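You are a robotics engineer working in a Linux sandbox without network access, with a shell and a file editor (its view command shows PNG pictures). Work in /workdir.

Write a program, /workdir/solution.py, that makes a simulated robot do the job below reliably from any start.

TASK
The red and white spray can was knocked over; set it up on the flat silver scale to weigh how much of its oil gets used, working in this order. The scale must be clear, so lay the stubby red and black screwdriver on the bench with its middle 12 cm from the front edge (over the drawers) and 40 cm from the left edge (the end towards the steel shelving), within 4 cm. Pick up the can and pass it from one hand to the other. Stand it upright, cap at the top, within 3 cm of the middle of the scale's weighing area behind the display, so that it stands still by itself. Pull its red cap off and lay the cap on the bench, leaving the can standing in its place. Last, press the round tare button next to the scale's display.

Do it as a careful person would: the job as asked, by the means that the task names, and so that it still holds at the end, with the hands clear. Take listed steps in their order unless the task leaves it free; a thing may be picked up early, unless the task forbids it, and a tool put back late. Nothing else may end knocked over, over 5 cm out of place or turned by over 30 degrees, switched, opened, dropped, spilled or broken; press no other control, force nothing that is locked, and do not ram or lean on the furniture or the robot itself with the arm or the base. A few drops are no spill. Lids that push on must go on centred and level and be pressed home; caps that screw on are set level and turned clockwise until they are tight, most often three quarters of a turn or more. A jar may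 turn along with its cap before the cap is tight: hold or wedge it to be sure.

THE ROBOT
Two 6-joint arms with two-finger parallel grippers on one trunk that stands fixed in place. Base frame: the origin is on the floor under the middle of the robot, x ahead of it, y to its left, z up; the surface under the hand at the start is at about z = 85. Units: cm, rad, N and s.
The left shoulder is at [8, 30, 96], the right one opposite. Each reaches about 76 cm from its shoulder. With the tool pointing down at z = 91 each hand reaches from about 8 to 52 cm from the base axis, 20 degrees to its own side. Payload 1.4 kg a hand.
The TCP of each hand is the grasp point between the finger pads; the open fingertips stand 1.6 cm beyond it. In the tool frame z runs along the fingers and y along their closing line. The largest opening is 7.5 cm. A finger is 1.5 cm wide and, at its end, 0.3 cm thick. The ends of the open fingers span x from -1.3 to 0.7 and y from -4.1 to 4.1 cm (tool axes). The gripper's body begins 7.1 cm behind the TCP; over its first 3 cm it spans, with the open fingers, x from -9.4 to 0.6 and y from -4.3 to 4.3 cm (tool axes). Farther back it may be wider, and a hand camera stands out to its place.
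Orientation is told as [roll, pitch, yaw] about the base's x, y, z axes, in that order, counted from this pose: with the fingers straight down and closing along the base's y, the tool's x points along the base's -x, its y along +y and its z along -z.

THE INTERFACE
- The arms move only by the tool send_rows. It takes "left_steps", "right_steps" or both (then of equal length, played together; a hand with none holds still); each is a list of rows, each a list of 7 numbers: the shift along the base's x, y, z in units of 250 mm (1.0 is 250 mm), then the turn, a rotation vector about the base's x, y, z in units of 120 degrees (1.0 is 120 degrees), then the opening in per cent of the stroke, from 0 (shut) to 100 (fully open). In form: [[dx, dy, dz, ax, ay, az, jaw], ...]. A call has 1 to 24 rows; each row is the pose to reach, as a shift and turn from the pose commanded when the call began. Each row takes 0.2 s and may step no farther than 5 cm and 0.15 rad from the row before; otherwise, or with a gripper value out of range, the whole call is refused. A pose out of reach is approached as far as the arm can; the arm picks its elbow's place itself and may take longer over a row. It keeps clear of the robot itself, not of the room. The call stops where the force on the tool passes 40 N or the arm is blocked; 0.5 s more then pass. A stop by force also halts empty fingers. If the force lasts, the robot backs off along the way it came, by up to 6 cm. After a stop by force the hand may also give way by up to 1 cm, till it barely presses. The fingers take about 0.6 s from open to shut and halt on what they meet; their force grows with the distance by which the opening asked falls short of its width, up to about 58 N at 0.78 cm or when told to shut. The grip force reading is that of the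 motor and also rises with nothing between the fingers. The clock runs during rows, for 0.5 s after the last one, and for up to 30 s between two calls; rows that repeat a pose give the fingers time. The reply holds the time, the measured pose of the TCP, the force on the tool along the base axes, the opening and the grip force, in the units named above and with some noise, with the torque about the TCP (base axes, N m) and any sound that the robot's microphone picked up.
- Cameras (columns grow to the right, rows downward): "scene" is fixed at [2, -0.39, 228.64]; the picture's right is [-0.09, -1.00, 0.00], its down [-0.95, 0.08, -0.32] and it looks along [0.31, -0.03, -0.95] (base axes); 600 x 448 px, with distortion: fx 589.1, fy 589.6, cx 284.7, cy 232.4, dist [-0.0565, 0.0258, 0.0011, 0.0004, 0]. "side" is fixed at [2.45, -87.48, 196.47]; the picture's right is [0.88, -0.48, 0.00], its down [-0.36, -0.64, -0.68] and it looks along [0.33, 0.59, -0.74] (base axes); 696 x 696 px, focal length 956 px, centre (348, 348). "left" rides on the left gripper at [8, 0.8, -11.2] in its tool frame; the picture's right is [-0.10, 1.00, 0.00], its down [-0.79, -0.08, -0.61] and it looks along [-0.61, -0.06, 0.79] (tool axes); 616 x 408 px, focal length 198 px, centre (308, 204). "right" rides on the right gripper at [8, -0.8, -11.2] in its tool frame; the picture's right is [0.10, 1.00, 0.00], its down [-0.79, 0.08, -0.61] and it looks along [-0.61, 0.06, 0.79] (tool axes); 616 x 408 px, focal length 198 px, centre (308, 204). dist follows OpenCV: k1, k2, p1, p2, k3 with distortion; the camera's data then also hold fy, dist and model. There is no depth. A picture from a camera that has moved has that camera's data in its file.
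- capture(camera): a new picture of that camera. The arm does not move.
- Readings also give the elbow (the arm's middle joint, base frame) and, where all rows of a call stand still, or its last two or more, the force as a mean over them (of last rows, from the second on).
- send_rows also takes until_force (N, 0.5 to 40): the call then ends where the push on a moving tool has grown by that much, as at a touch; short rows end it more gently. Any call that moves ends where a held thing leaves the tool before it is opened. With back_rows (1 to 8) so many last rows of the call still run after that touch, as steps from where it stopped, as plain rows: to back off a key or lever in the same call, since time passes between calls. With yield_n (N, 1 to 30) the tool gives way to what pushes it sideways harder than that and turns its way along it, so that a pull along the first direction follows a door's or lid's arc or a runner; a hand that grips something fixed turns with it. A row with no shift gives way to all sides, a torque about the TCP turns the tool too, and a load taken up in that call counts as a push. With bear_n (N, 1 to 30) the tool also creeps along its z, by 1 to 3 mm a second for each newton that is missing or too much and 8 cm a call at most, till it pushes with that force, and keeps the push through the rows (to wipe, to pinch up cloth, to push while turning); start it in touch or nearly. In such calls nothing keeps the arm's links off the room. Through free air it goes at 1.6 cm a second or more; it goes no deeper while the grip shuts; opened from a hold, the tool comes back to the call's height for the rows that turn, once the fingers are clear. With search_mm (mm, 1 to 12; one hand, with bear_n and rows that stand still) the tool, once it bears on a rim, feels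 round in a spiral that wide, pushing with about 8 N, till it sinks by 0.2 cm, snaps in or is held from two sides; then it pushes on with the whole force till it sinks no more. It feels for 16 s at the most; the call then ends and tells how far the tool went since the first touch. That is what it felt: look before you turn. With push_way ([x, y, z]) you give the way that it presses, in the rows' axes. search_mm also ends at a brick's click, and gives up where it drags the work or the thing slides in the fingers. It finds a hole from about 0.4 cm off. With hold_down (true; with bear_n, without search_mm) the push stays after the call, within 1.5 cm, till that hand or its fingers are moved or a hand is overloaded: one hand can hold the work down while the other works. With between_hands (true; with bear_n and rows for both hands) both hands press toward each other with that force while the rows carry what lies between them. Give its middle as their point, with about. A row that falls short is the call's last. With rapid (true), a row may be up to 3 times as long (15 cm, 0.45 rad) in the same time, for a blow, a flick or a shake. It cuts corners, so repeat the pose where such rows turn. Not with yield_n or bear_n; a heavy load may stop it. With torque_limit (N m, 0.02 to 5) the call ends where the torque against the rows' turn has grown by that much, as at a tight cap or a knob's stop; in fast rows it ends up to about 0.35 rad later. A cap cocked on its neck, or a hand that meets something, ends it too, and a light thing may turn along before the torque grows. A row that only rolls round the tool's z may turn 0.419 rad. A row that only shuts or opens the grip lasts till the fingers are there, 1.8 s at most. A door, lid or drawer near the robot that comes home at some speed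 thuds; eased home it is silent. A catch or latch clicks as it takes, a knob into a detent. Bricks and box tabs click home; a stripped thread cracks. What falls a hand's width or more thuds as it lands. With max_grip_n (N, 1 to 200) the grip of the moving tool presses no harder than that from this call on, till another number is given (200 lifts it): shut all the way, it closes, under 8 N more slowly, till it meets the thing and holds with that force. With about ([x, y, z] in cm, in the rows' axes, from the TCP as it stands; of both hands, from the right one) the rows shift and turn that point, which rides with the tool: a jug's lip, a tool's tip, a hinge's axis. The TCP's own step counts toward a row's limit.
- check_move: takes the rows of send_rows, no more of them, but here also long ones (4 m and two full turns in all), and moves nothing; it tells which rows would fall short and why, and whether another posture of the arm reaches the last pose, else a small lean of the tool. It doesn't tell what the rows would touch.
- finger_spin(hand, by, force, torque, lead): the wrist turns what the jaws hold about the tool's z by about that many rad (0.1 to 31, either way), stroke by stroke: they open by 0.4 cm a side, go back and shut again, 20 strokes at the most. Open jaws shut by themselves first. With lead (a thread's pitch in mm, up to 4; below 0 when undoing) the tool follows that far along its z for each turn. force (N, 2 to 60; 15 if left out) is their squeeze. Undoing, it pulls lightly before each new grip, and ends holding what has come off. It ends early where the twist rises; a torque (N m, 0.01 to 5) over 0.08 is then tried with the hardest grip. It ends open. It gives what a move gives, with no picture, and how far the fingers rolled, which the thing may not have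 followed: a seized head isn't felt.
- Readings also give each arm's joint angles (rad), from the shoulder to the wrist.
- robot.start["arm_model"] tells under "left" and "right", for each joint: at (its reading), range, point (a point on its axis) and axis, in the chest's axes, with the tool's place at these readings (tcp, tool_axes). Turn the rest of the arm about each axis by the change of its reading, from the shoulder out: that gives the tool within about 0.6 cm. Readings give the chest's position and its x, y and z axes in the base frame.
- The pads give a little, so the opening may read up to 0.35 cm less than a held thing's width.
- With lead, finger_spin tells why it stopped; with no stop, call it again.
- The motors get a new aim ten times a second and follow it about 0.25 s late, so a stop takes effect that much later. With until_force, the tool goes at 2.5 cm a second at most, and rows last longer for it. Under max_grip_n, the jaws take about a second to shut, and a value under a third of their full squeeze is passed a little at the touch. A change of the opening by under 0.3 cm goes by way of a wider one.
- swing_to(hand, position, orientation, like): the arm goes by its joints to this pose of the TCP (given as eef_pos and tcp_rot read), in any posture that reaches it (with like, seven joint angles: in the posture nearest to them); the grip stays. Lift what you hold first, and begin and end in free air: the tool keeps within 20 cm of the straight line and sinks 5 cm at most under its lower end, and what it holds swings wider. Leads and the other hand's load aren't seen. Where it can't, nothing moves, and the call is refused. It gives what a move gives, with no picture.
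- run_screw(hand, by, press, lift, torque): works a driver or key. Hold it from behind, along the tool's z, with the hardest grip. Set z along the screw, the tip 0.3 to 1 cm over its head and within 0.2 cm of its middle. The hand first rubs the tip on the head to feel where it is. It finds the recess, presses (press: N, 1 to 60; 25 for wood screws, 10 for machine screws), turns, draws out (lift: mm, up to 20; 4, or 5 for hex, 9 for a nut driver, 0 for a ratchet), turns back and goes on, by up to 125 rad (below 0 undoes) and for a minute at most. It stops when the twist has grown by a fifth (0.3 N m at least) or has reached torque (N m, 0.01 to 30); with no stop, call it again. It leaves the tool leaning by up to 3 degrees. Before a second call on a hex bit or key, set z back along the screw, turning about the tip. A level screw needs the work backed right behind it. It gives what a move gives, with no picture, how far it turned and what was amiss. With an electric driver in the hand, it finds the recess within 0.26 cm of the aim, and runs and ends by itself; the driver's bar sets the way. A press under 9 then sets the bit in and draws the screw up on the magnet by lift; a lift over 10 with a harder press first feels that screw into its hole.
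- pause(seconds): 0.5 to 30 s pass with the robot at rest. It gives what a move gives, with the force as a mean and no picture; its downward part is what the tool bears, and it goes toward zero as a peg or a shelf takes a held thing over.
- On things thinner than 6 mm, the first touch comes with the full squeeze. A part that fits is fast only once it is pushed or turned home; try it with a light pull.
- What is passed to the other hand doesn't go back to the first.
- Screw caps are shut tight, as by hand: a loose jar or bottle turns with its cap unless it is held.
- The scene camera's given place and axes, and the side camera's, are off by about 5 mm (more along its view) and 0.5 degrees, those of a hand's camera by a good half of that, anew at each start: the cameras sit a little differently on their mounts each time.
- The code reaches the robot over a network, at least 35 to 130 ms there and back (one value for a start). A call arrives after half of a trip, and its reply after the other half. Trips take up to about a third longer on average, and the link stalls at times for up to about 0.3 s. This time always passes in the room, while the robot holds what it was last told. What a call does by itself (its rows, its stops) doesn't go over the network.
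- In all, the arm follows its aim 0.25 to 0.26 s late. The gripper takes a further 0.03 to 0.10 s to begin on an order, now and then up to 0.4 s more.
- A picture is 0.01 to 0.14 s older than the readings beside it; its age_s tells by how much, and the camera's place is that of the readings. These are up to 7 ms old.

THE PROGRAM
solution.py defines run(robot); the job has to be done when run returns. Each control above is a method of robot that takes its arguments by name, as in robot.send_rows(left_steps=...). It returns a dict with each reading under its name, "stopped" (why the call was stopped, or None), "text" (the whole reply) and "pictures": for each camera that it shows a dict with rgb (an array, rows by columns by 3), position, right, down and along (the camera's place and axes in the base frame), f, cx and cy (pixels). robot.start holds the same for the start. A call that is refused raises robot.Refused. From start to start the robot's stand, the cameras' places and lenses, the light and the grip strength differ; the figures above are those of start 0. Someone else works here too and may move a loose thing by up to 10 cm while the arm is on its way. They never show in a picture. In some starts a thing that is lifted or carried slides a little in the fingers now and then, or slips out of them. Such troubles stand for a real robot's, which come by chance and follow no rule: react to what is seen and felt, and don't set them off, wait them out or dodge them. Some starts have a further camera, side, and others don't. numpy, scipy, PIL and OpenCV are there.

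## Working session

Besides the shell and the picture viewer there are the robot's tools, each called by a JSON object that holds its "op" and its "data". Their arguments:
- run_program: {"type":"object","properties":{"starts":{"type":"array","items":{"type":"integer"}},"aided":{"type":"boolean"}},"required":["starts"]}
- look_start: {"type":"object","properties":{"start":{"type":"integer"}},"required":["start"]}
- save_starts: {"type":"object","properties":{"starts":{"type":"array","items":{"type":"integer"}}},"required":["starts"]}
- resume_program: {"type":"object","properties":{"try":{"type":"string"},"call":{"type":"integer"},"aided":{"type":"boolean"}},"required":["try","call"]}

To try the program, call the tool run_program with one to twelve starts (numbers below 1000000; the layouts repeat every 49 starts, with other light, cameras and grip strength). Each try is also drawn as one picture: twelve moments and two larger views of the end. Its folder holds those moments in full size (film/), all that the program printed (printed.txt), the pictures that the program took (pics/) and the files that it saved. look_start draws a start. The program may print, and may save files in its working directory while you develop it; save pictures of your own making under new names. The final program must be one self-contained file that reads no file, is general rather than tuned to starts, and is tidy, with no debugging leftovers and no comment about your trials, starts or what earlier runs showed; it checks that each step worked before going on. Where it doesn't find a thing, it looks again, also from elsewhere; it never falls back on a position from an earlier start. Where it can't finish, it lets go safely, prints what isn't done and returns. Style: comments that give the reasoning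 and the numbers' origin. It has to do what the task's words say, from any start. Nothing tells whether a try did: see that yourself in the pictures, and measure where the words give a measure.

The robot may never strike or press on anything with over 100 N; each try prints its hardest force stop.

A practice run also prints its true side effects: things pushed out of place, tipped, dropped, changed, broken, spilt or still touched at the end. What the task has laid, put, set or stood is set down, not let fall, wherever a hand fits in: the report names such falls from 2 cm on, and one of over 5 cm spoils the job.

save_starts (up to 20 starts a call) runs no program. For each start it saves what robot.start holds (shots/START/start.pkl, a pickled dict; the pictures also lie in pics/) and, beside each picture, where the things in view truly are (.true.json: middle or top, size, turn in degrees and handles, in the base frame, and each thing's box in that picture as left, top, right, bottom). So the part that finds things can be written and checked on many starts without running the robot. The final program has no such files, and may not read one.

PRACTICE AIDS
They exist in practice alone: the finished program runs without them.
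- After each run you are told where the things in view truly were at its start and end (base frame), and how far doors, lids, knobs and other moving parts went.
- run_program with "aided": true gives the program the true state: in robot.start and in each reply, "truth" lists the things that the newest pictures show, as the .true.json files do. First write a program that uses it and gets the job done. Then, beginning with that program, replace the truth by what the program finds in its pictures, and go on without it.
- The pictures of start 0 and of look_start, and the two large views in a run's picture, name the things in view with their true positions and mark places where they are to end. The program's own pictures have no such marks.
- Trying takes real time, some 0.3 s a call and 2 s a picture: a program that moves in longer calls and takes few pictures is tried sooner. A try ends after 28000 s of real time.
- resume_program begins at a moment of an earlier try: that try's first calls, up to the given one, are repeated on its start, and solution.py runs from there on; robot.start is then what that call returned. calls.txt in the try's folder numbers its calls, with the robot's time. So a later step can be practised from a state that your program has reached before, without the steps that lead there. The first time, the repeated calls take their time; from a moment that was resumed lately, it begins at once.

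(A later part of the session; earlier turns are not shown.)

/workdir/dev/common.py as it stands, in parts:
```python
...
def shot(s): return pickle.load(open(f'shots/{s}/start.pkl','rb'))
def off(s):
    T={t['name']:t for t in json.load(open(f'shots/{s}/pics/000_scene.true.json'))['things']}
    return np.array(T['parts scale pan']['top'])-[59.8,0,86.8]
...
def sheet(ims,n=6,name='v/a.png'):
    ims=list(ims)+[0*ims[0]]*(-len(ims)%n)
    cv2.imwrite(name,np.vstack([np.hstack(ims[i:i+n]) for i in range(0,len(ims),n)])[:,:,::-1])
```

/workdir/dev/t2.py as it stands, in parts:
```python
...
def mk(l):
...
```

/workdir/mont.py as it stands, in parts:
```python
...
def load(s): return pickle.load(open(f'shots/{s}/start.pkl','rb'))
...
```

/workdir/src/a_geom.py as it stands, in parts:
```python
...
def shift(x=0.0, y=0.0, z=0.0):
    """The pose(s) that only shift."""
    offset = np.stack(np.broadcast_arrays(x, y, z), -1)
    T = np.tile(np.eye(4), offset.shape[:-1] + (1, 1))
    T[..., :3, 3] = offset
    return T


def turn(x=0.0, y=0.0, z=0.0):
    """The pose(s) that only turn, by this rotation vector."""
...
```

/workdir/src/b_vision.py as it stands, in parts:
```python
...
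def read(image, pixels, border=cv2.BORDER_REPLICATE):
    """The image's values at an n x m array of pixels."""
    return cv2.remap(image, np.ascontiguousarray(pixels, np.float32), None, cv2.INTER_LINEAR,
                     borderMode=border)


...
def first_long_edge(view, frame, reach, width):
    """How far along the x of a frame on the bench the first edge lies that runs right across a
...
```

```bash
cd /workdir; cat dev/e4.py; echo ------; cat dev/common.py; echo -----; cat dev/t2.py; echo ----; cat dev/e5.py
```

```text
import pickle
np.set_printoptions(precision=2,suppress=True,linewidth=200)
DOWN=turn(y=np.pi)
class A:
    def __init__(s,robot,h,sh):
        s.r=robot; s.h=h; s.sh=sh; s.root=(6,30 if h=='left' else -30); s.jaw=100
    def pose(s):
        l=s.sh['last']; r=l[s.h+'_tcp_rot']
        return shift(*l[s.h+'_eef_pos'])@turn(z=r[2])@turn(y=r[1])@turn(x=r[0])@DOWN
    def send(s,path,tag='',hold=1,**kw):
        path=list(path); path+=path[-1:]*hold; T0=s.pose(); T00=T0
        for i in range(0,len(path),24):
            P=np.array(path[i:i+24])
            rows=np.c_[(place(P)-place(T0))/25,rotation_between(T0,P)/np.radians(120),np.full(len(P),s.jaw)]
            l=s.sh['last']=s.r.send_rows(**{s.h+'_steps':rows.tolist()},**kw); T0=P[-1]
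            ex=[x for x in l['text'].split('\n') if not x.startswith(('left_','right_','chest','clock','left joints','right joints'))]
            if l['stopped']: break
        T=s.pose()
        print(s.h[0],tag,'err',place(T)-place(path[-1]),np.degrees(rotation_between(path[-1],T)).round(1),'F',l[s.h+'_wrist_force'],'w',l[s.h+'_grip_width'],l[s.h+'_gripper_force'],l['stopped'] or '',ex or '')
    def go(s,T,step=2.,tag='go',**kw):
        T0=s.pose(); d=place(T)-place(T0); w=rotation_between(T0,T)
        n=int(max(np.linalg.norm(d)/step,np.linalg.norm(w)/.1))+1; t=np.arange(1,n+1)[:,None]/n
        s.send(moved(turned(T0,t*w),t*d),tag,**kw)
    def travel(s,T):
        q0=inverse(s.root,s.pose())[0]; q1,sp=inverse(s.root,T)
        for n in range(2,200):
            t=np.linspace(0,1,n+1)[:,None]; P=forward(s.root,q0+t*(q1-q0))
            if np.linalg.norm(np.diff(place(P),axis=0),axis=1).max()<3.5 and np.linalg.norm(rotation_between(P[:-1],P[1:]),axis=1).max()<.13: break
        s.send(P[1:],'travel sp %.1f'%sp)
    def settle(s,T,n=3):
        for i in range(n): s.go(T,tag=' settle')
    def grip(s,j,**kw):
        s.jaw=j; s.send([s.pose()],'grip',hold=2,**kw)
def run(robot):
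    sh={'last':robot.start}; L=A(robot,'left',sh); R=A(robot,'right',sh); log=[]; rad=np.radians
    def snap(tag,*cams):
        for c in cams:
            r=robot.capture(camera=c)
            log.append(dict(tag=tag+c[:2],cam=c,pic=dict(r['pictures'][c]),truth=r['truth'],last={k:v for k,v in sh['last'].items() if k not in('pictures','truth')}))
        print('SNAP',tag,[(t['name'][-3:],t['centre'],t['tilt']) for t in r['truth'] if t['name'] in('lid','penetrating oil can')])
    R.go(moved(R.pose(),[4,0,10])); L.go(moved(L.pose(),[0,0,12]))
    can=moved(lying(rad(-60)),[55.35,-25.6,88.3]); G=moved(can@shift(z=5.6)@aim(rad(2.5),rad(-25)),[-.35,0,.1])
    R.travel(G@shift(z=-12)); R.go(G@shift(z=-7)); R.settle(G@shift(z=-7)); snap('pre','right')
    R.go(G,1.); R.settle(G,2); snap('at','right'); R.grip(0); snap('held','right','side')
    R.go(G@shift(z=-12)); snap('lift','right','side')
    C=shift(46,0,97)@turn(x=rad(-22)); GR=C@shift(z=5.6)@aim(rad(70),rad(-25)); GL=moved(C@shift(z=10.4)@aim(rad(-70),rad(12)),[.6,-.3,-.1])
    R.travel(GR); R.settle(GR,2); L.travel(GL@shift(z=-9)); L.settle(GL@shift(z=-9)); snap('hpre','left','right','side')
    L.go(GL,1.); L.settle(GL,2); snap('hat','left','side'); L.grip(0); R.grip(100); R.go(GR@shift(z=-9),1.5); snap('taken','left','right','side')
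    R.travel(moved(aim(rad(0),rad(50)),[38,-35,104]))
    P=moved(aim(rad(-75),rad(12)),[59.8,0,86.8+10.4])
    L.travel(moved(P,[0,0,8])); L.go(moved(P,[0,0,2])); L.settle(moved(P,[0,0,2]),2); snap('over','left','scene','side')
    for i in range(7): L.go(moved(L.pose(),[0,0,-.5]),tag='down %.2f'%place(L.pose())[2])
    L.grip(100); snap('open','side'); L.go(L.pose()@shift(z=-7),1.); snap('stand','left','scene','side')
    tr={t['name']:np.array(t.get('centre',0)) for t in log[-1]['truth']}; c=tr['penetrating oil can']*[1,1,0]+[0,0,86.8]
    H=moved(aim(rad(-75),rad(12)),c+[.25,-.2,7.7])@shift(z=-.4)
    L.go(H@shift(z=-7)); L.settle(H@shift(z=-7),2); snap('re','left'); L.go(H,1.); L.settle(H,2); L.grip(0)
    K=moved(aim(rad(60),rad(25)),c+[-.3,0,16])
    R.travel(K@shift(z=-12)); R.go(K@shift(z=-8)); R.settle(K@shift(z=-8),2); snap('cpre','right','side'); R.go(K,1.); R.settle(K,2); snap('cat','right','left','scene','side'); R.grip(0)
    for i in range(10):
        R.go(moved(R.pose(),[0,0,.7]),tag='pull %.2f left %.2f %s'%(place(R.pose())[2],place(L.pose())[2],sh['last']['left_wrist_force'])); snap('p%d'%i,'side')
    snap('off','right','left','scene')
    pickle.dump(log,open('log.pkl','wb'))
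------
import pickle,json,sys,time,glob
np.set_printoptions(precision=2,suppress=True,linewidth=200)
def shot(s): return pickle.load(open(f'shots/{s}/start.pkl','rb'))
def off(s):
    T={t['name']:t for t in json.load(open(f'shots/{s}/pics/000_scene.true.json'))['things']}
    return np.array(T['parts scale pan']['top'])-[59.8,0,86.8]
def overlay(view,model,T,text='',size=300):
    if isinstance(model,Round):
        P=np.vstack([apply(T,model.surface(view,T[None],r,a)[0][0]) for r,a in((model.rings,np.array([-1,1])),(model.seams,model.ACROSS))])
    else: P=apply(T,np.vstack([rectangle(np.zeros(3),SCALE_HALF,2,12)[0],rectangle(DISPLAY,DISPLAY_HALF,.3,6)[0],TARE+.9*circle(12)]))
    u=view.project(P); v=np.clip(u,0,view.rgb.shape[1::-1]); c=(v.min(0)+v.max(0))/2; k=size/(np.ptp(v,axis=0).max()*1.25+10)
    M=np.array([[k,0,size/2-k*c[0]],[0,k,size/2-k*c[1]]])
    im=cv2.warpAffine(np.uint8(255*(view.rgb/255)**.75),M,(size,size),flags=cv2.INTER_CUBIC)
    for p in np.clip(u*k+M[:,2],-999,999): cv2.circle(im,(int(p[0]*16),int(p[1]*16)),20,(0,255,0),-1,cv2.LINE_AA,4)
    cv2.putText(im,text,(3,14),0,.5,(255,255,0),1,cv2.LINE_AA); return im
def sheet(ims,n=6,name='v/a.png'):
    ims=list(ims)+[0*ims[0]]*(-len(ims)%n)
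    cv2.imwrite(name,np.vstack([np.hstack(ims[i:i+n]) for i in range(0,len(ims),n)])[:,:,::-1])
-----
exec(open('src/a_geom.py').read()+open('src/b_vision.py').read()+open('dev/common.py').read())
def mk(l):
    v=View(l['pic']); h=l['cam']
    if h not in('left','right'): return v
    r=l['last'][h+'_tcp_rot']; H=shift(*l['last'][h+'_eef_pos'])@turn(z=r[2])@turn(y=r[1])@turn(x=r[0])@turn(y=np.pi)
    w=l['last'][h+'_grip_width']/2
    for s in(1,-1): v.hide(apply(H,np.array([[.7,w,1.6],[-.9,w,1.6],[.7,w+2.9,-4.5],[.7,w+2.9,-6.6],[-9.4,w,-5.5],[-9.4,w+2.9,-6.6]])*[1,s,1]))
    v.hide(apply(H,[[x,y,z] for x in(-9.4,.6) for y in(-4.3,4.3) for z in(-6.5,-12)]))
    wv=level_by_room(v,np.eye(4),np.radians([3,3,3]))
    if wv is not None: v.pose=turned(H,wv)@np.linalg.inv(H)@v.pose
    return v
def tune(make,p,data,spread,rounds=3):
    p=np.array(p,float)
    for it in range(rounds):
        m=make(p); data=[(v,m.fit(v,T,spread)[0]) for v,T in data]
        def f(p):
            m=make(p); s=[]
            for v,T in data:
                a,w=m.probe(v,T[None]); s.append((a*w).sum()/w.sum())
            return np.mean(s)
        for k in range(2):
          for i in range(len(p)):
            c=np.arange(-.2,.21,.025); s=[f(p+d*np.eye(len(p))[i]) for d in c]; p[i]+=c[np.argmax(s)]
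        print(p,f(p))
    return data
if __name__=='__main__':
  data=[]
  for s in(0,4,7):
    L={l['tag']:l for l in pickle.load(open(f'runs/005_start{s}/log.pkl','rb'))}
    for tag in 'L1 L2 L3 L4 L5 R0 R1 R3'.split():
        v=mk(L[tag]); S,sc=SCALE.fit(v,shift(*(off(s)+[58,0,86.8])),(.6,.6,.6,.4,.4,.5)); print(tag,'%.2f'%sc,place(S)-off(s)-[58,0,86.8],end=' | ')
        data.append((v,S@moved(lying(-np.pi/2),[-.2,4.75,1.65])))
    print()
  tune(lambda p:Round([(0,.3,.15,p[0],RED,.2),(.15,p[0],.5,p[1],RED,.3),(.5,p[1],p[2],p[3],RED,.3),(p[2],p[3],2.4,p[4],DARK,.6),(2.4,p[4],p[5],p[6],DARK,.5),(p[5],p[7],p[8],p[7],RED,.6)],.5),[1.1,1.65,.9,1.78,1.75,4.1,1.3,1.3,5.1],data,(.02,.02,.02,.2,.2,0),2)
  L={l['tag']:l for l in pickle.load(open('runs/006_start0/log.pkl','rb'))}; data=[]
  for tag in 'preri hprele hatle takenle standle rele cpreri catri standsi'.split():
    l=L[tag]; v=mk(l); tr={t['name']:np.array(t.get('centre',0)) for t in l['truth']}; a=unit(tr['lid']-tr['penetrating oil can'])
    data.append((v,moved(aim(heading(a),-np.arcsin(a[2])),tr['penetrating oil can']-8.1*a)))
  mkc=lambda p:Round([(0,p[0],.3,p[0],ANY,.1),(p[1],p[2],p[3],p[2],RED,.7),(p[3],p[2],6.2,p[2],ANY,.5),(6.2,p[2],12.6,p[2],PALE,.7),(13,p[4],p[5],p[6],RED,1),(p[5],p[6],17.55,p[7],RED,.2)],.5)
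  tune(mkc,[3.3,.4,3.22,1.7,3.22,17.1,3.1,2.8],data,(.6,.6,.6,2,2,0),4)
----
import pickle
DOWN=turn(y=np.pi)
def rd(l,h):
    r=l[h+'_tcp_rot']; return shift(*l[h+'_eef_pos'])@turn(z=r[2])@turn(y=r[1])@turn(x=r[0])@DOWN
def run(robot):
    H=('left','right'); root={'left':(6,30),'right':(6,-30)}; log=[]
    C={h:rd(robot.start,h) for h in H}; rng=np.random.default_rng(1)
    log.append(('start',dict(C),{k:v for k,v in robot.start.items() if k not in('pictures','truth')}))
    def go(Q,n,hold,tag):
        kw={}
        for h in H:
            q0=inverse(root[h],C[h])[0]; t=np.minimum(np.arange(1,n+hold+1),n)[:,None]/n
            P=forward(root[h],q0+t*(Q[h]-q0))
            kw[h+'_steps']=np.c_[(place(P)-place(C[h]))/25,rotation_between(C[h],P)/np.radians(120),np.full(len(P),100)].tolist(); C[h]=P[-1]
        l=robot.send_rows(**kw); log.append((tag,dict(C),{k:v for k,v in l.items() if k not in('pictures','truth')}))
    go({h:inverse(root[h],moved(C[h],[2,0,11]))[0] for h in H},6,1,'big')
    for pos,az,p in (([50,22,104],-20,50),([55,16,108],-60,15),([38,30,104],0,50)):
        B={h:inverse(root[h],moved(aim(np.radians(az*s),np.radians(p)),np.array(pos)*[1,s,1]))[0] for h,s in zip(H,(1,-1))}
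        go(B,20,1,'big'); go(B,1,2,'still')
        for i in range(14):
            Q={h:B[h]+rng.uniform(-.06,.06,6) for h in H}
            go(Q,4,i%2,'rand%d'%(i%2))
            if i<4: go(Q,1,2,'still')
        for i in range(6):
            Q={h:Q[h]+rng.uniform(-.012,.012,6) for h in H}
            go(Q,1,0,'small')
    pickle.dump(log,open('log.pkl','wb'))
```

View /workdir/start0/pics/000_side.png

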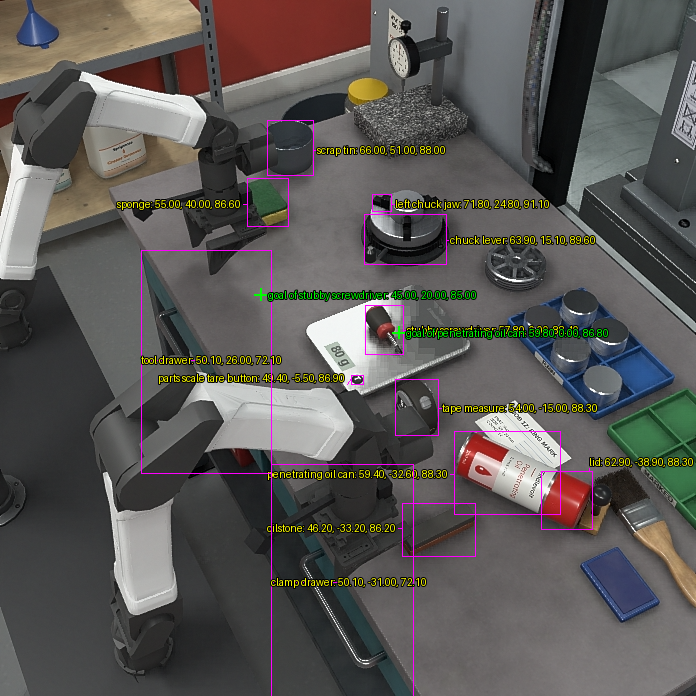

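View /workdir/runs/006_start0/film.png

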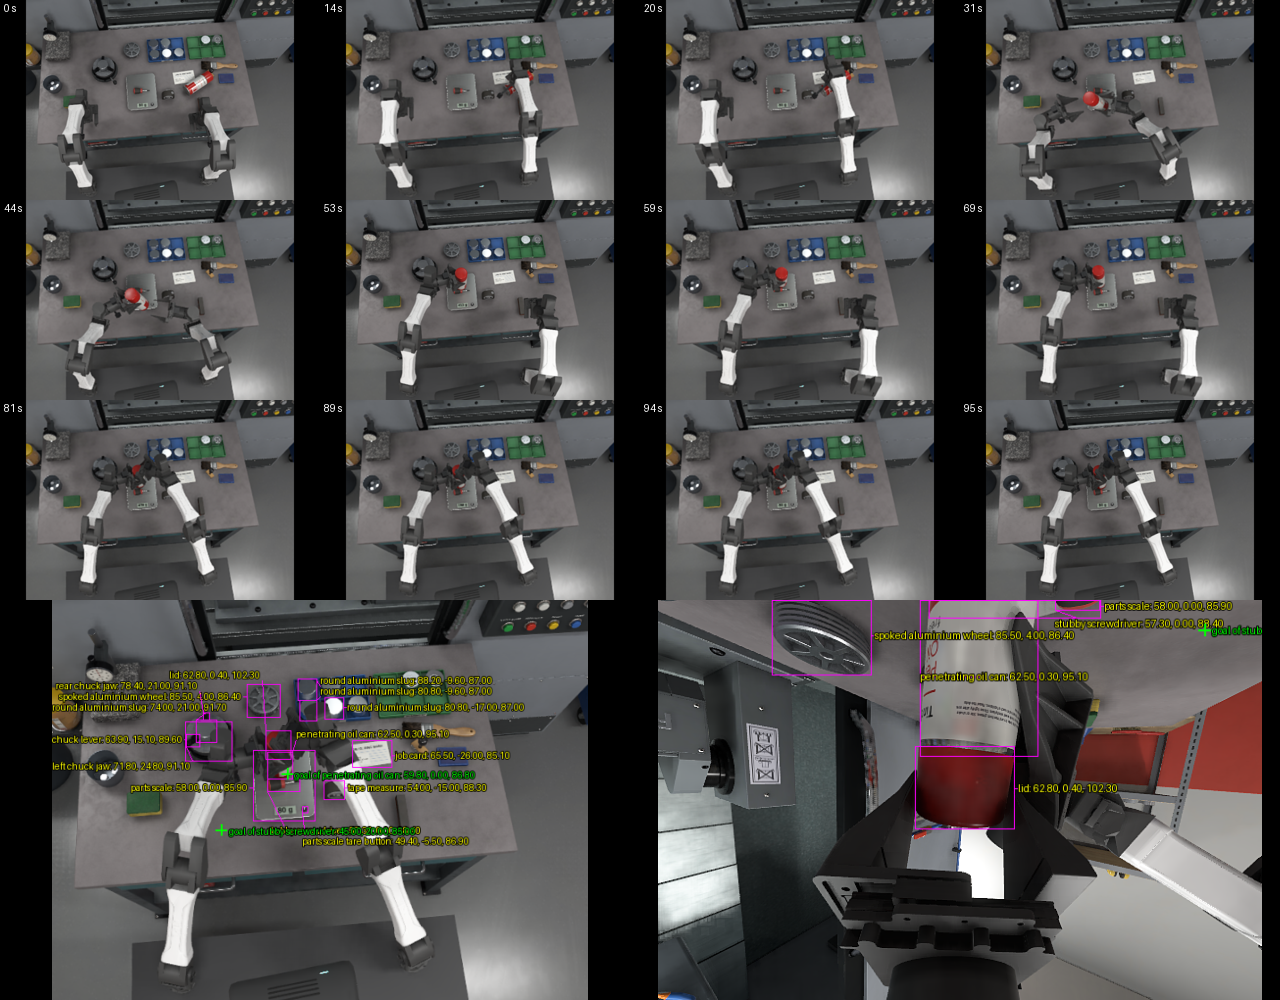

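```bash
cd /workdir; cat runs/006_start0/printed.txt | cut -c1-190 | tail -75; cat dev/sysid.py | head -40
```

```text
SNAP held [('can', [59.2, -32.8, 88.3], 90), ('lid', [62.8, -39.0, 88.3], 90)]
r go err [-0.53 -0.11 -1.49] [0.5 2.5 0.4] F [3.8, -0.3, -2.0] w 6.53 58.2  
SNAP lift [('can', [55.6, -28.8, 97.7], 92), ('lid', [59.2, -35.0, 97.5], 92)]
r travel sp 4.9 err [ 0.49 -0.33 -1.79] [-0.6  6.6  1.1] F [4.1, 0.0, -5.5] w 6.53 58.1  
r  settle err [-0.12  0.15 -0.  ] [-0.6 -0.   0.6] F [4.3, 1.9, -4.9] w 6.53 57.9  
r  settle err [-0.04  0.07  0.29] [-0.1 -0.9  0.4] F [1.6, 1.1, -3.5] w 6.53 58.7  
l travel sp 1.5 err [ 0.39  0.12 -0.34] [-0.   0.4  0.7] F [4.4, 0.1, -1.3] w 7.51 0.1  
l  settle err [0.02 0.03 0.17] [-0.1 -0.4  0. ] F [3.0, -0.5, -0.8] w 7.51 0.1  
l  settle err [-0.11 -0.06  0.18] [-0.1 -0.2 -0.4] F [0.8, -0.4, 0.8] w 7.51 0.1  
l  settle err [-0.13 -0.06  0.05] [-0.1  0.2 -0.4] F [1.3, 1.2, -0.1] w 7.51 0.1  
SNAP hpre [('can', [45.1, 2.7, 105.0], 21), ('lid', [44.8, 5.2, 111.8], 21)]
l go err [-0.7   0.    0.11] [ 0.4  0.  -1. ] F [-4.8, 2.6, 0.0] w 7.51 0.0  
l  settle err [-0.26 -0.16  0.15] [ 0.1 -0.3 -1. ] F [-5.7, 1.8, 0.6] w 7.51 0.1  
l  settle err [-0.18 -0.16  0.14] [ 0.2 -0.6 -0.6] F [-4.4, 2.3, 0.1] w 7.51 0.1  
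SNAP hat [('can', [46.1, 2.1, 105.1], 20), ('lid', [45.9, 4.6, 111.9], 20)]
l grip err [-0.18 -0.13  0.02] [-0.1  0.1 -0.6] F [-4.5, 2.2, 0.5] w 6.57 58.1  
r grip err [-0.25  0.14  1.31] [ 1.4 -3.4  1.2] F [2.8, 0.1, -2.8] w 7.49 0.1  
r go err [-0.47  0.51  1.35] [ 1.1 -2.   1.2] F [2.6, 0.9, -2.4] w 7.49 0.0  
SNAP taken [('can', [46.8, 2.2, 103.5], 19), ('lid', [47.0, 4.5, 110.3], 19)]
r travel sp 7.4 err [ 0.08  0.15 -0.28] [0.8 0.5 0.3] F [0.5, 0.9, -0.8] w 7.49 0.1  
l travel sp 4.1 err [ 0.3   0.59 -1.09] [0.3 1.1 1.9] F [-6.4, 2.1, 0.6] w 6.57 57.3  
l go err [0.13 0.11 0.95] [-0.3 -1.  -0. ] F [-1.1, 1.9, -0.7] w 6.57 57.7  
l  settle err [0.12 0.03 0.94] [-0.8 -1.6 -0.3] F [4.2, 0.2, 2.0] w 6.57 57.9  
l  settle err [ 0.12 -0.01  0.87] [-0.7 -1.6 -0.3] F [-4.5, 2.6, -0.1] w 6.57 58.0  
SNAP over [('can', [60.2, -0.2, 98.0], 3), ('lid', [59.9, -0.5, 105.2], 3)]
l down 100.07 err [ 0.01 -0.02  0.48] [ 0.  -0.  -0.2] F [-2.7, 1.6, 1.8] w 6.57 57.9  
l down 100.05 err [ 0.11 -0.05  0.54] [-0.2 -0.7 -0.1] F [-0.1, 1.5, 3.3] w 6.57 57.2  
l down 100.09 err [ 0.07 -0.08  0.47] [-0.3 -0.9 -0.1] F [-0.8, 1.0, 5.3] w 6.57 57.6  
l down 100.06 err [ 0.11 -0.07  0.51] [-0.5 -1.1 -0.1] F [-1.1, 0.8, 3.9] w 6.57 57.9  
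l down 100.07 err [ 0.28 -0.04  0.49] [-0.3 -1.5 -0. ] F [-0.2, -0.4, 3.7] w 6.56 57.6  
l down 100.06 err [ 0.18 -0.03  0.41] [-0.2 -1.4 -0.1] F [1.3, 0.1, 3.2] w 6.56 57.6  
l down 99.97 err [ 0.31 -0.05  0.23] [-0.2 -1.5  0.2] F [1.4, -0.4, 4.6] w 6.56 57.1  
l grip err [-0.36  0.16 -1.1 ] [0.7 2.3 0.3] F [-1.3, 1.5, 2.8] w 7.51 0.0  
SNAP open [('can', [62.1, -1.1, 95.4], 12), ('lid', [60.6, -1.3, 102.4], 12)]
l go err [-0.59 -0.56 -3.15] [ 1.1  5.  -0.4] F [5.9, -2.0, -1.6] w 7.51 0.0  
SNAP stand [('can', [62.9, 0.8, 94.9], 0), ('lid', [62.9, 0.8, 102.1], 0)]
l go err [-0.38  0.15  1.  ] [-0.2 -0.6  0.1] F [-7.0, -0.4, -0.2] w 7.51 0.0  
l  settle err [-0.04  0.06 -0.15] [ 0.2  0.3 -0.3] F [-5.7, 0.1, -0.6] w 7.51 0.0  
l  settle err [ 0.29 -0.01  0.26] [-0.2 -0.9  0. ] F [1.0, -0.6, 1.8] w 7.51 0.0  
SNAP re [('can', [62.9, 0.8, 94.9], 0), ('lid', [62.9, 0.8, 102.1], 0)]
l go err [-0.24  0.25 -0.07] [-0.2  0.3 -0.4] F [-4.0, 2.2, 1.0] w 7.51 0.0  
l  settle err [ 0.22 -0.03  0.24] [-0.1 -0.4  0.2] F [1.9, 0.3, 1.2] w 7.51 0.1  
l  settle err [ 0.02  0.01 -0.17] [0.2 0.2 0. ] F [2.0, 0.6, -0.4] w 7.51 0.1  
l grip err [-0.01 -0.02  0.01] [-0.1  0.2  0. ] F [-1.4, 0.9, 0.9] w 6.52 58.0  
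r travel sp 5.3 err [-0.61 -0.48  0.27] [-0.   0.3 -0.8] F [-2.0, -0.8, -1.8] w 7.49 0.0  
r go err [-0.    0.04  0.08] [ 0.2 -0.6  0.7] F [-5.8, -1.7, -2.1] w 7.49 0.1  
r  settle err [0.21 0.08 0.18] [ 0.2 -0.5  0.2] F [-10.8, -3.4, -5.1] w 7.49 0.1  
r  settle err [0.3  0.03 0.13] [-0.1 -0.5 -0.1] F [3.1, -0.5, 2.4] w 7.49 0.1  
SNAP cpre [('can', [63.2, 0.9, 94.9], 0), ('lid', [63.2, 0.9, 102.1], 0)]
r go err [-0.12 -0.11  0.26] [-0.  -0.5 -0.1] F [-7.6, -3.9, -2.3] w 7.49 0.1  
r  settle err [ 0.1   0.   -0.04] [-0.2  0.1 -0. ] F [-8.5, -3.8, -2.8] w 7.49 0.1  
r  settle err [-0.02  0.04 -0.39] [-0.1  0.8 -0.1] F [2.5, -0.6, 0.6] w 7.49 0.0  
SNAP cat [('can', [63.2, 0.9, 94.9], 0), ('lid', [63.2, 0.9, 102.1], 0)]
r grip err [ 0.19 -0.16  0.03] [-0.1 -0.3 -0.7] F [-5.2, -3.0, 0.1] w 6.5 57.8  
r pull 102.44 left 94.44 [-3.7, 0.5, 0.8] err [ 0.   -0.01 -0.66] [-0.4  0.6  0. ] F [-8.4, -3.4, -2.8] w 6.5 58.2  
SNAP p0 [('can', [63.0, 0.8, 94.9], 0), ('lid', [63.1, 0.8, 102.1], 0)]
r pull 102.48 left 94.45 [-3.8, 1.0, 0.7] err [ 0.04  0.   -0.6 ] [-0.4  0.5  0.1] F [9.4, 3.1, 0.4] w 6.5 57.9  
SNAP p1 [('can', [63.0, 0.8, 94.9], 1), ('lid', [63.1, 0.8, 102.1], 1)]
r pull 102.58 left 94.47 [-2.0, 0.7, 0.3] err [-0.02 -0.04 -0.7 ] [-0.4  0.5 -0.2] F [-7.0, -3.2, -3.7] w 6.5 58.0  
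SNAP p2 [('can', [63.0, 0.7, 94.9], 1), ('lid', [63.1, 0.8, 102.2], 1)]
r pull 102.58 left 94.48 [-2.6, 0.7, 0.7] err [-0.01 -0.02 -0.62] [-0.7  0.7 -0. ] F [-6.0, -2.3, -4.2] w 6.5 57.9  
SNAP p3 [('can', [62.9, 0.7, 95.0], 2), ('lid', [63.1, 0.8, 102.2], 2)]
r pull 102.66 left 94.51 [-2.6, 0.6, 0.7] err [-0.09 -0.12 -0.68] [-0.6  0.7 -0.2] F [-3.7, -1.4, -4.0] w 6.5 57.3  
SNAP p4 [('can', [62.8, 0.6, 95.0], 2), ('lid', [63.1, 0.7, 102.2], 2)]
r pull 102.68 left 94.55 [-2.1, 0.8, 0.2] err [-0.04 -0.03 -0.74] [-0.2  0.3 -0. ] F [-4.5, -2.3, -4.5] w 6.5 58.1  ['right hand out of reach, approached as far as the arm can: row 1 (row 1:
SNAP p5 [('can', [62.7, 0.6, 95.0], 2), ('lid', [63.0, 0.7, 102.2], 3)]
r pull 102.64 left 94.56 [-1.4, 0.7, 0.9] err [-0.04 -0.07 -0.69] [-0.1  0.1 -0.1] F [-4.2, -1.4, -3.0] w 6.5 57.9  ['right hand out of reach, approached as far as the arm can: row 1 (row 1:
SNAP p6 [('can', [62.7, 0.5, 95.0], 3), ('lid', [63.0, 0.7, 102.2], 3)]
r pull 102.65 left 94.57 [-2.5, -0.8, 0.8] err [-0.09 -0.07 -0.66] [-0.2  0.2 -0.2] F [-1.0, -1.5, -2.5] w 6.47 57.4  ['right hand out of reach, approached as far as the arm can: row 1 (row 
SNAP p7 [('can', [62.7, 0.4, 95.0], 3), ('lid', [63.0, 0.6, 102.2], 3)]
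r pull 102.69 left 94.56 [-2.5, 0.3, 0.6] err [-0.12 -0.16 -0.65] [-0.4  0.3 -0.2] F [-0.5, -1.0, -5.1] w 6.47 58.0  ['right hand out of reach, approached as far as the arm can: row 1 (row 1
SNAP p8 [('can', [62.5, 0.3, 95.1], 3), ('lid', [62.8, 0.4, 102.3], 3)]
r pull 102.74 left 94.59 [-1.5, -0.1, 2.1] err [ 0.    0.   -0.67] [ 0.1 -0.1  0. ] F [-1.6, -0.7, -5.8] w 6.47 57.7  ['right hand out of reach, approached as far as the arm can: row 1 (row 
SNAP p9 [('can', [62.5, 0.3, 95.1], 3), ('lid', [62.8, 0.4, 102.3], 3)]
SNAP off [('can', [62.5, 0.3, 95.1], 3), ('lid', [62.8, 0.4, 102.3], 3)]
exec(open('src/a_geom.py').read()); exec(open('dev/e5.py').read())
import sys,glob
np.set_printoptions(precision=2,suppress=True,linewidth=200)
def jac(root,q):
    T=forward(root,q); P=forward(root,q+1e-5*np.eye(6)); return np.c_[(place(P)-place(T))/100,rotation_between(T,P)]/1e-5
for d in sorted(glob.glob(sys.argv[1])):
  log=pickle.load(open(d+'/log.pkl','rb'))
  for h,root in(('left',(6,30)),('right',(6,-30))):
    qc=np.array([inverse(root,c[h])[0] for _,c,l in log]); q=np.array([inverse(root,rd(l,h))[0] for _,c,l in log]); tag=np.array([t for t,_,_ in log])
    tau=np.array([jac(root,qq)@np.r_[l[h+'_wrist_force'],l[h+'_torque']] for qq,(_,_,l) in zip(q,log)])
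    e=np.degrees(qc-q); dq=np.degrees(np.diff(q,axis=0,prepend=q[:1])); out=[]
    for j in range(6):
        m=abs(dq[:,j])>.7; A=np.c_[np.sign(dq[m,j]),np.ones(m.sum())]; x=np.linalg.lstsq(A,e[m,j])[0]
        k=np.polyfit(np.radians(e[:,j]),-tau[:,j],1)
        ms=(abs(dq[:,j])>.12)&(tag=='small')
        out.append([x[0],x[1],(A@x-e[m,j]).std(),k[0],np.degrees(k[1]/k[0]),np.degrees((np.polyval(k,np.radians(e[:,j]))+tau[:,j]).std()/k[0]),abs(dq[tag=='still',j]).mean(),np.mean((e[ms,j]-x[1])*np.sign(dq[ms,j])) if ms.any() else 0])
    out=np.array(out).T; print(d,h)
    for n,o in zip('lag bias res k k0 kres creep smalllag'.split(),out): print('   ',n,o)
```

```bash
cd /workdir; cat > dev/t5.py <<'E'
exec(open('dev/t2.py').read().split("def tune")[0])
ims=[]
for s in(0,4,7):
    o=off(s); print('start',s,'left',60+o[1],'front',33+o[0])
    for l in pickle.load(open(f'runs/005_start{s}/log.pkl','rb')):
        if l['cam'] not in('left','scene'): continue
        v=mk(l)
        f=first_long_edge(v,shift(58+o[0],o[1],85)@turn(z=np.pi),45,(-35,35))
        e=first_long_edge(v,shift(33+o[0],o[1]+12,85)@turn(z=np.pi/2),90,(-20,-2))
        print('  ',l['tag'],np.round(l['last']['left_eef_pos']),None if f is None else round(58+o[0]-f,1),None if e is None else round(o[1]+12+e,1),end=';')
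        if l['tag'] in('L10','L11'): ims.append(cv2.resize(v.rgb,(462,306)))
    print()
sheet(ims,2)
print(shot(0)['arm_model']['left'].keys() if isinstance(shot(0)['arm_model']['left'],dict) else shot(0)['arm_model']['left'][0]); print(str(shot(0)['arm_model']['left'])[:300])
E
python dev/t5.py
```

```text
start 0 left 60.0 front 33.0
   L0 [ 42.  30. 108.] None None;   L1 [ 44.  15. 106.] 33.4 None;   L2 [ 50.   8. 100.] 41.0 None;   L3 [50.  8. 99.] 47.8 None;   L4 [53.  5. 96.] 57.0 None;   L5 [46. -3. 92.] 51.2 None;   L6 [ 52.   8. 108.] 53.6 None;   L7 [ 56.   4. 106.] 56.4 None;   L8 [ 40.   0. 107.] None None;   L9 [ 44.  15. 106.] 33.4 None;   L10 [ 36.  46. 104.] None 59.8;   L11 [ 25.  45. 105.] None 60.0;   park [ 25.  45. 105.] 31.4 61.8;
start 4 left 55.0 front 33.0
   L0 [ 42.  25. 108.] None None;   L1 [ 44.  10. 107.] 33.6 None;   L2 [ 50.   3. 100.] None None;   L3 [50.  3. 99.] 47.4 None;   L4 [53. -0. 96.] 57.6 None;   L5 [46. -8. 92.] 50.8 None;   L6 [ 52.   3. 108.] 57.6 None;   L7 [ 56.  -1. 106.] 55.2 None;   L8 [ 40.  -5. 107.] None None;   L9 [ 44.  10. 106.] 33.0 None;   L10 [ 36.  41. 104.] None 55.4;   L11 [ 25.  45. 105.] None 56.0;   park [ 25.  45. 105.] 32.0 None;
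start 7 left 50.0 front 33.0
   L0 [ 42.  20. 108.] None None;   L1 [ 44.   5. 107.] 32.8 None;   L2 [ 50.  -2. 100.] None None;   L3 [50. -2. 99.] 48.0 None;   L4 [53. -5. 96.] 53.6 None;   L5 [ 46. -13.  92.] 51.4 None;   L6 [ 52.  -2. 108.] 57.4 None;   L7 [ 56.  -6. 107.] 34.0 None;   L8 [ 40. -10. 107.] None None;   L9 [ 43.   5. 107.] 32.8 None;   L10 [ 36.  36. 104.] None 49.6;   L11 [ 25.  45. 105.] None 49.4;   park [ 25.  45. 105.] 33.0 49.2;
dict_keys(['at', 'range', 'point', 'axis', 'slides', 'tcp', 'tool_axes'])
{'at': [-0.00471, 0.466, 0.0, 1.62682, 1.04807, 1.57708, -0.00541], 'range': [[-2.58309, 3.01942], [-1.53589, 2.05949], [0.0, 0.0], [0.03491, 3.05433], [-1.53589, 1.53589], [0.03491, 3.10669], [-2.05949, 2.05949]], 'point': [[6.0, 30.0, -4.09], [8.0, 30.01, 0.0], [8.0, 30.01, 0.0], [19.86, 30.06, 23
```

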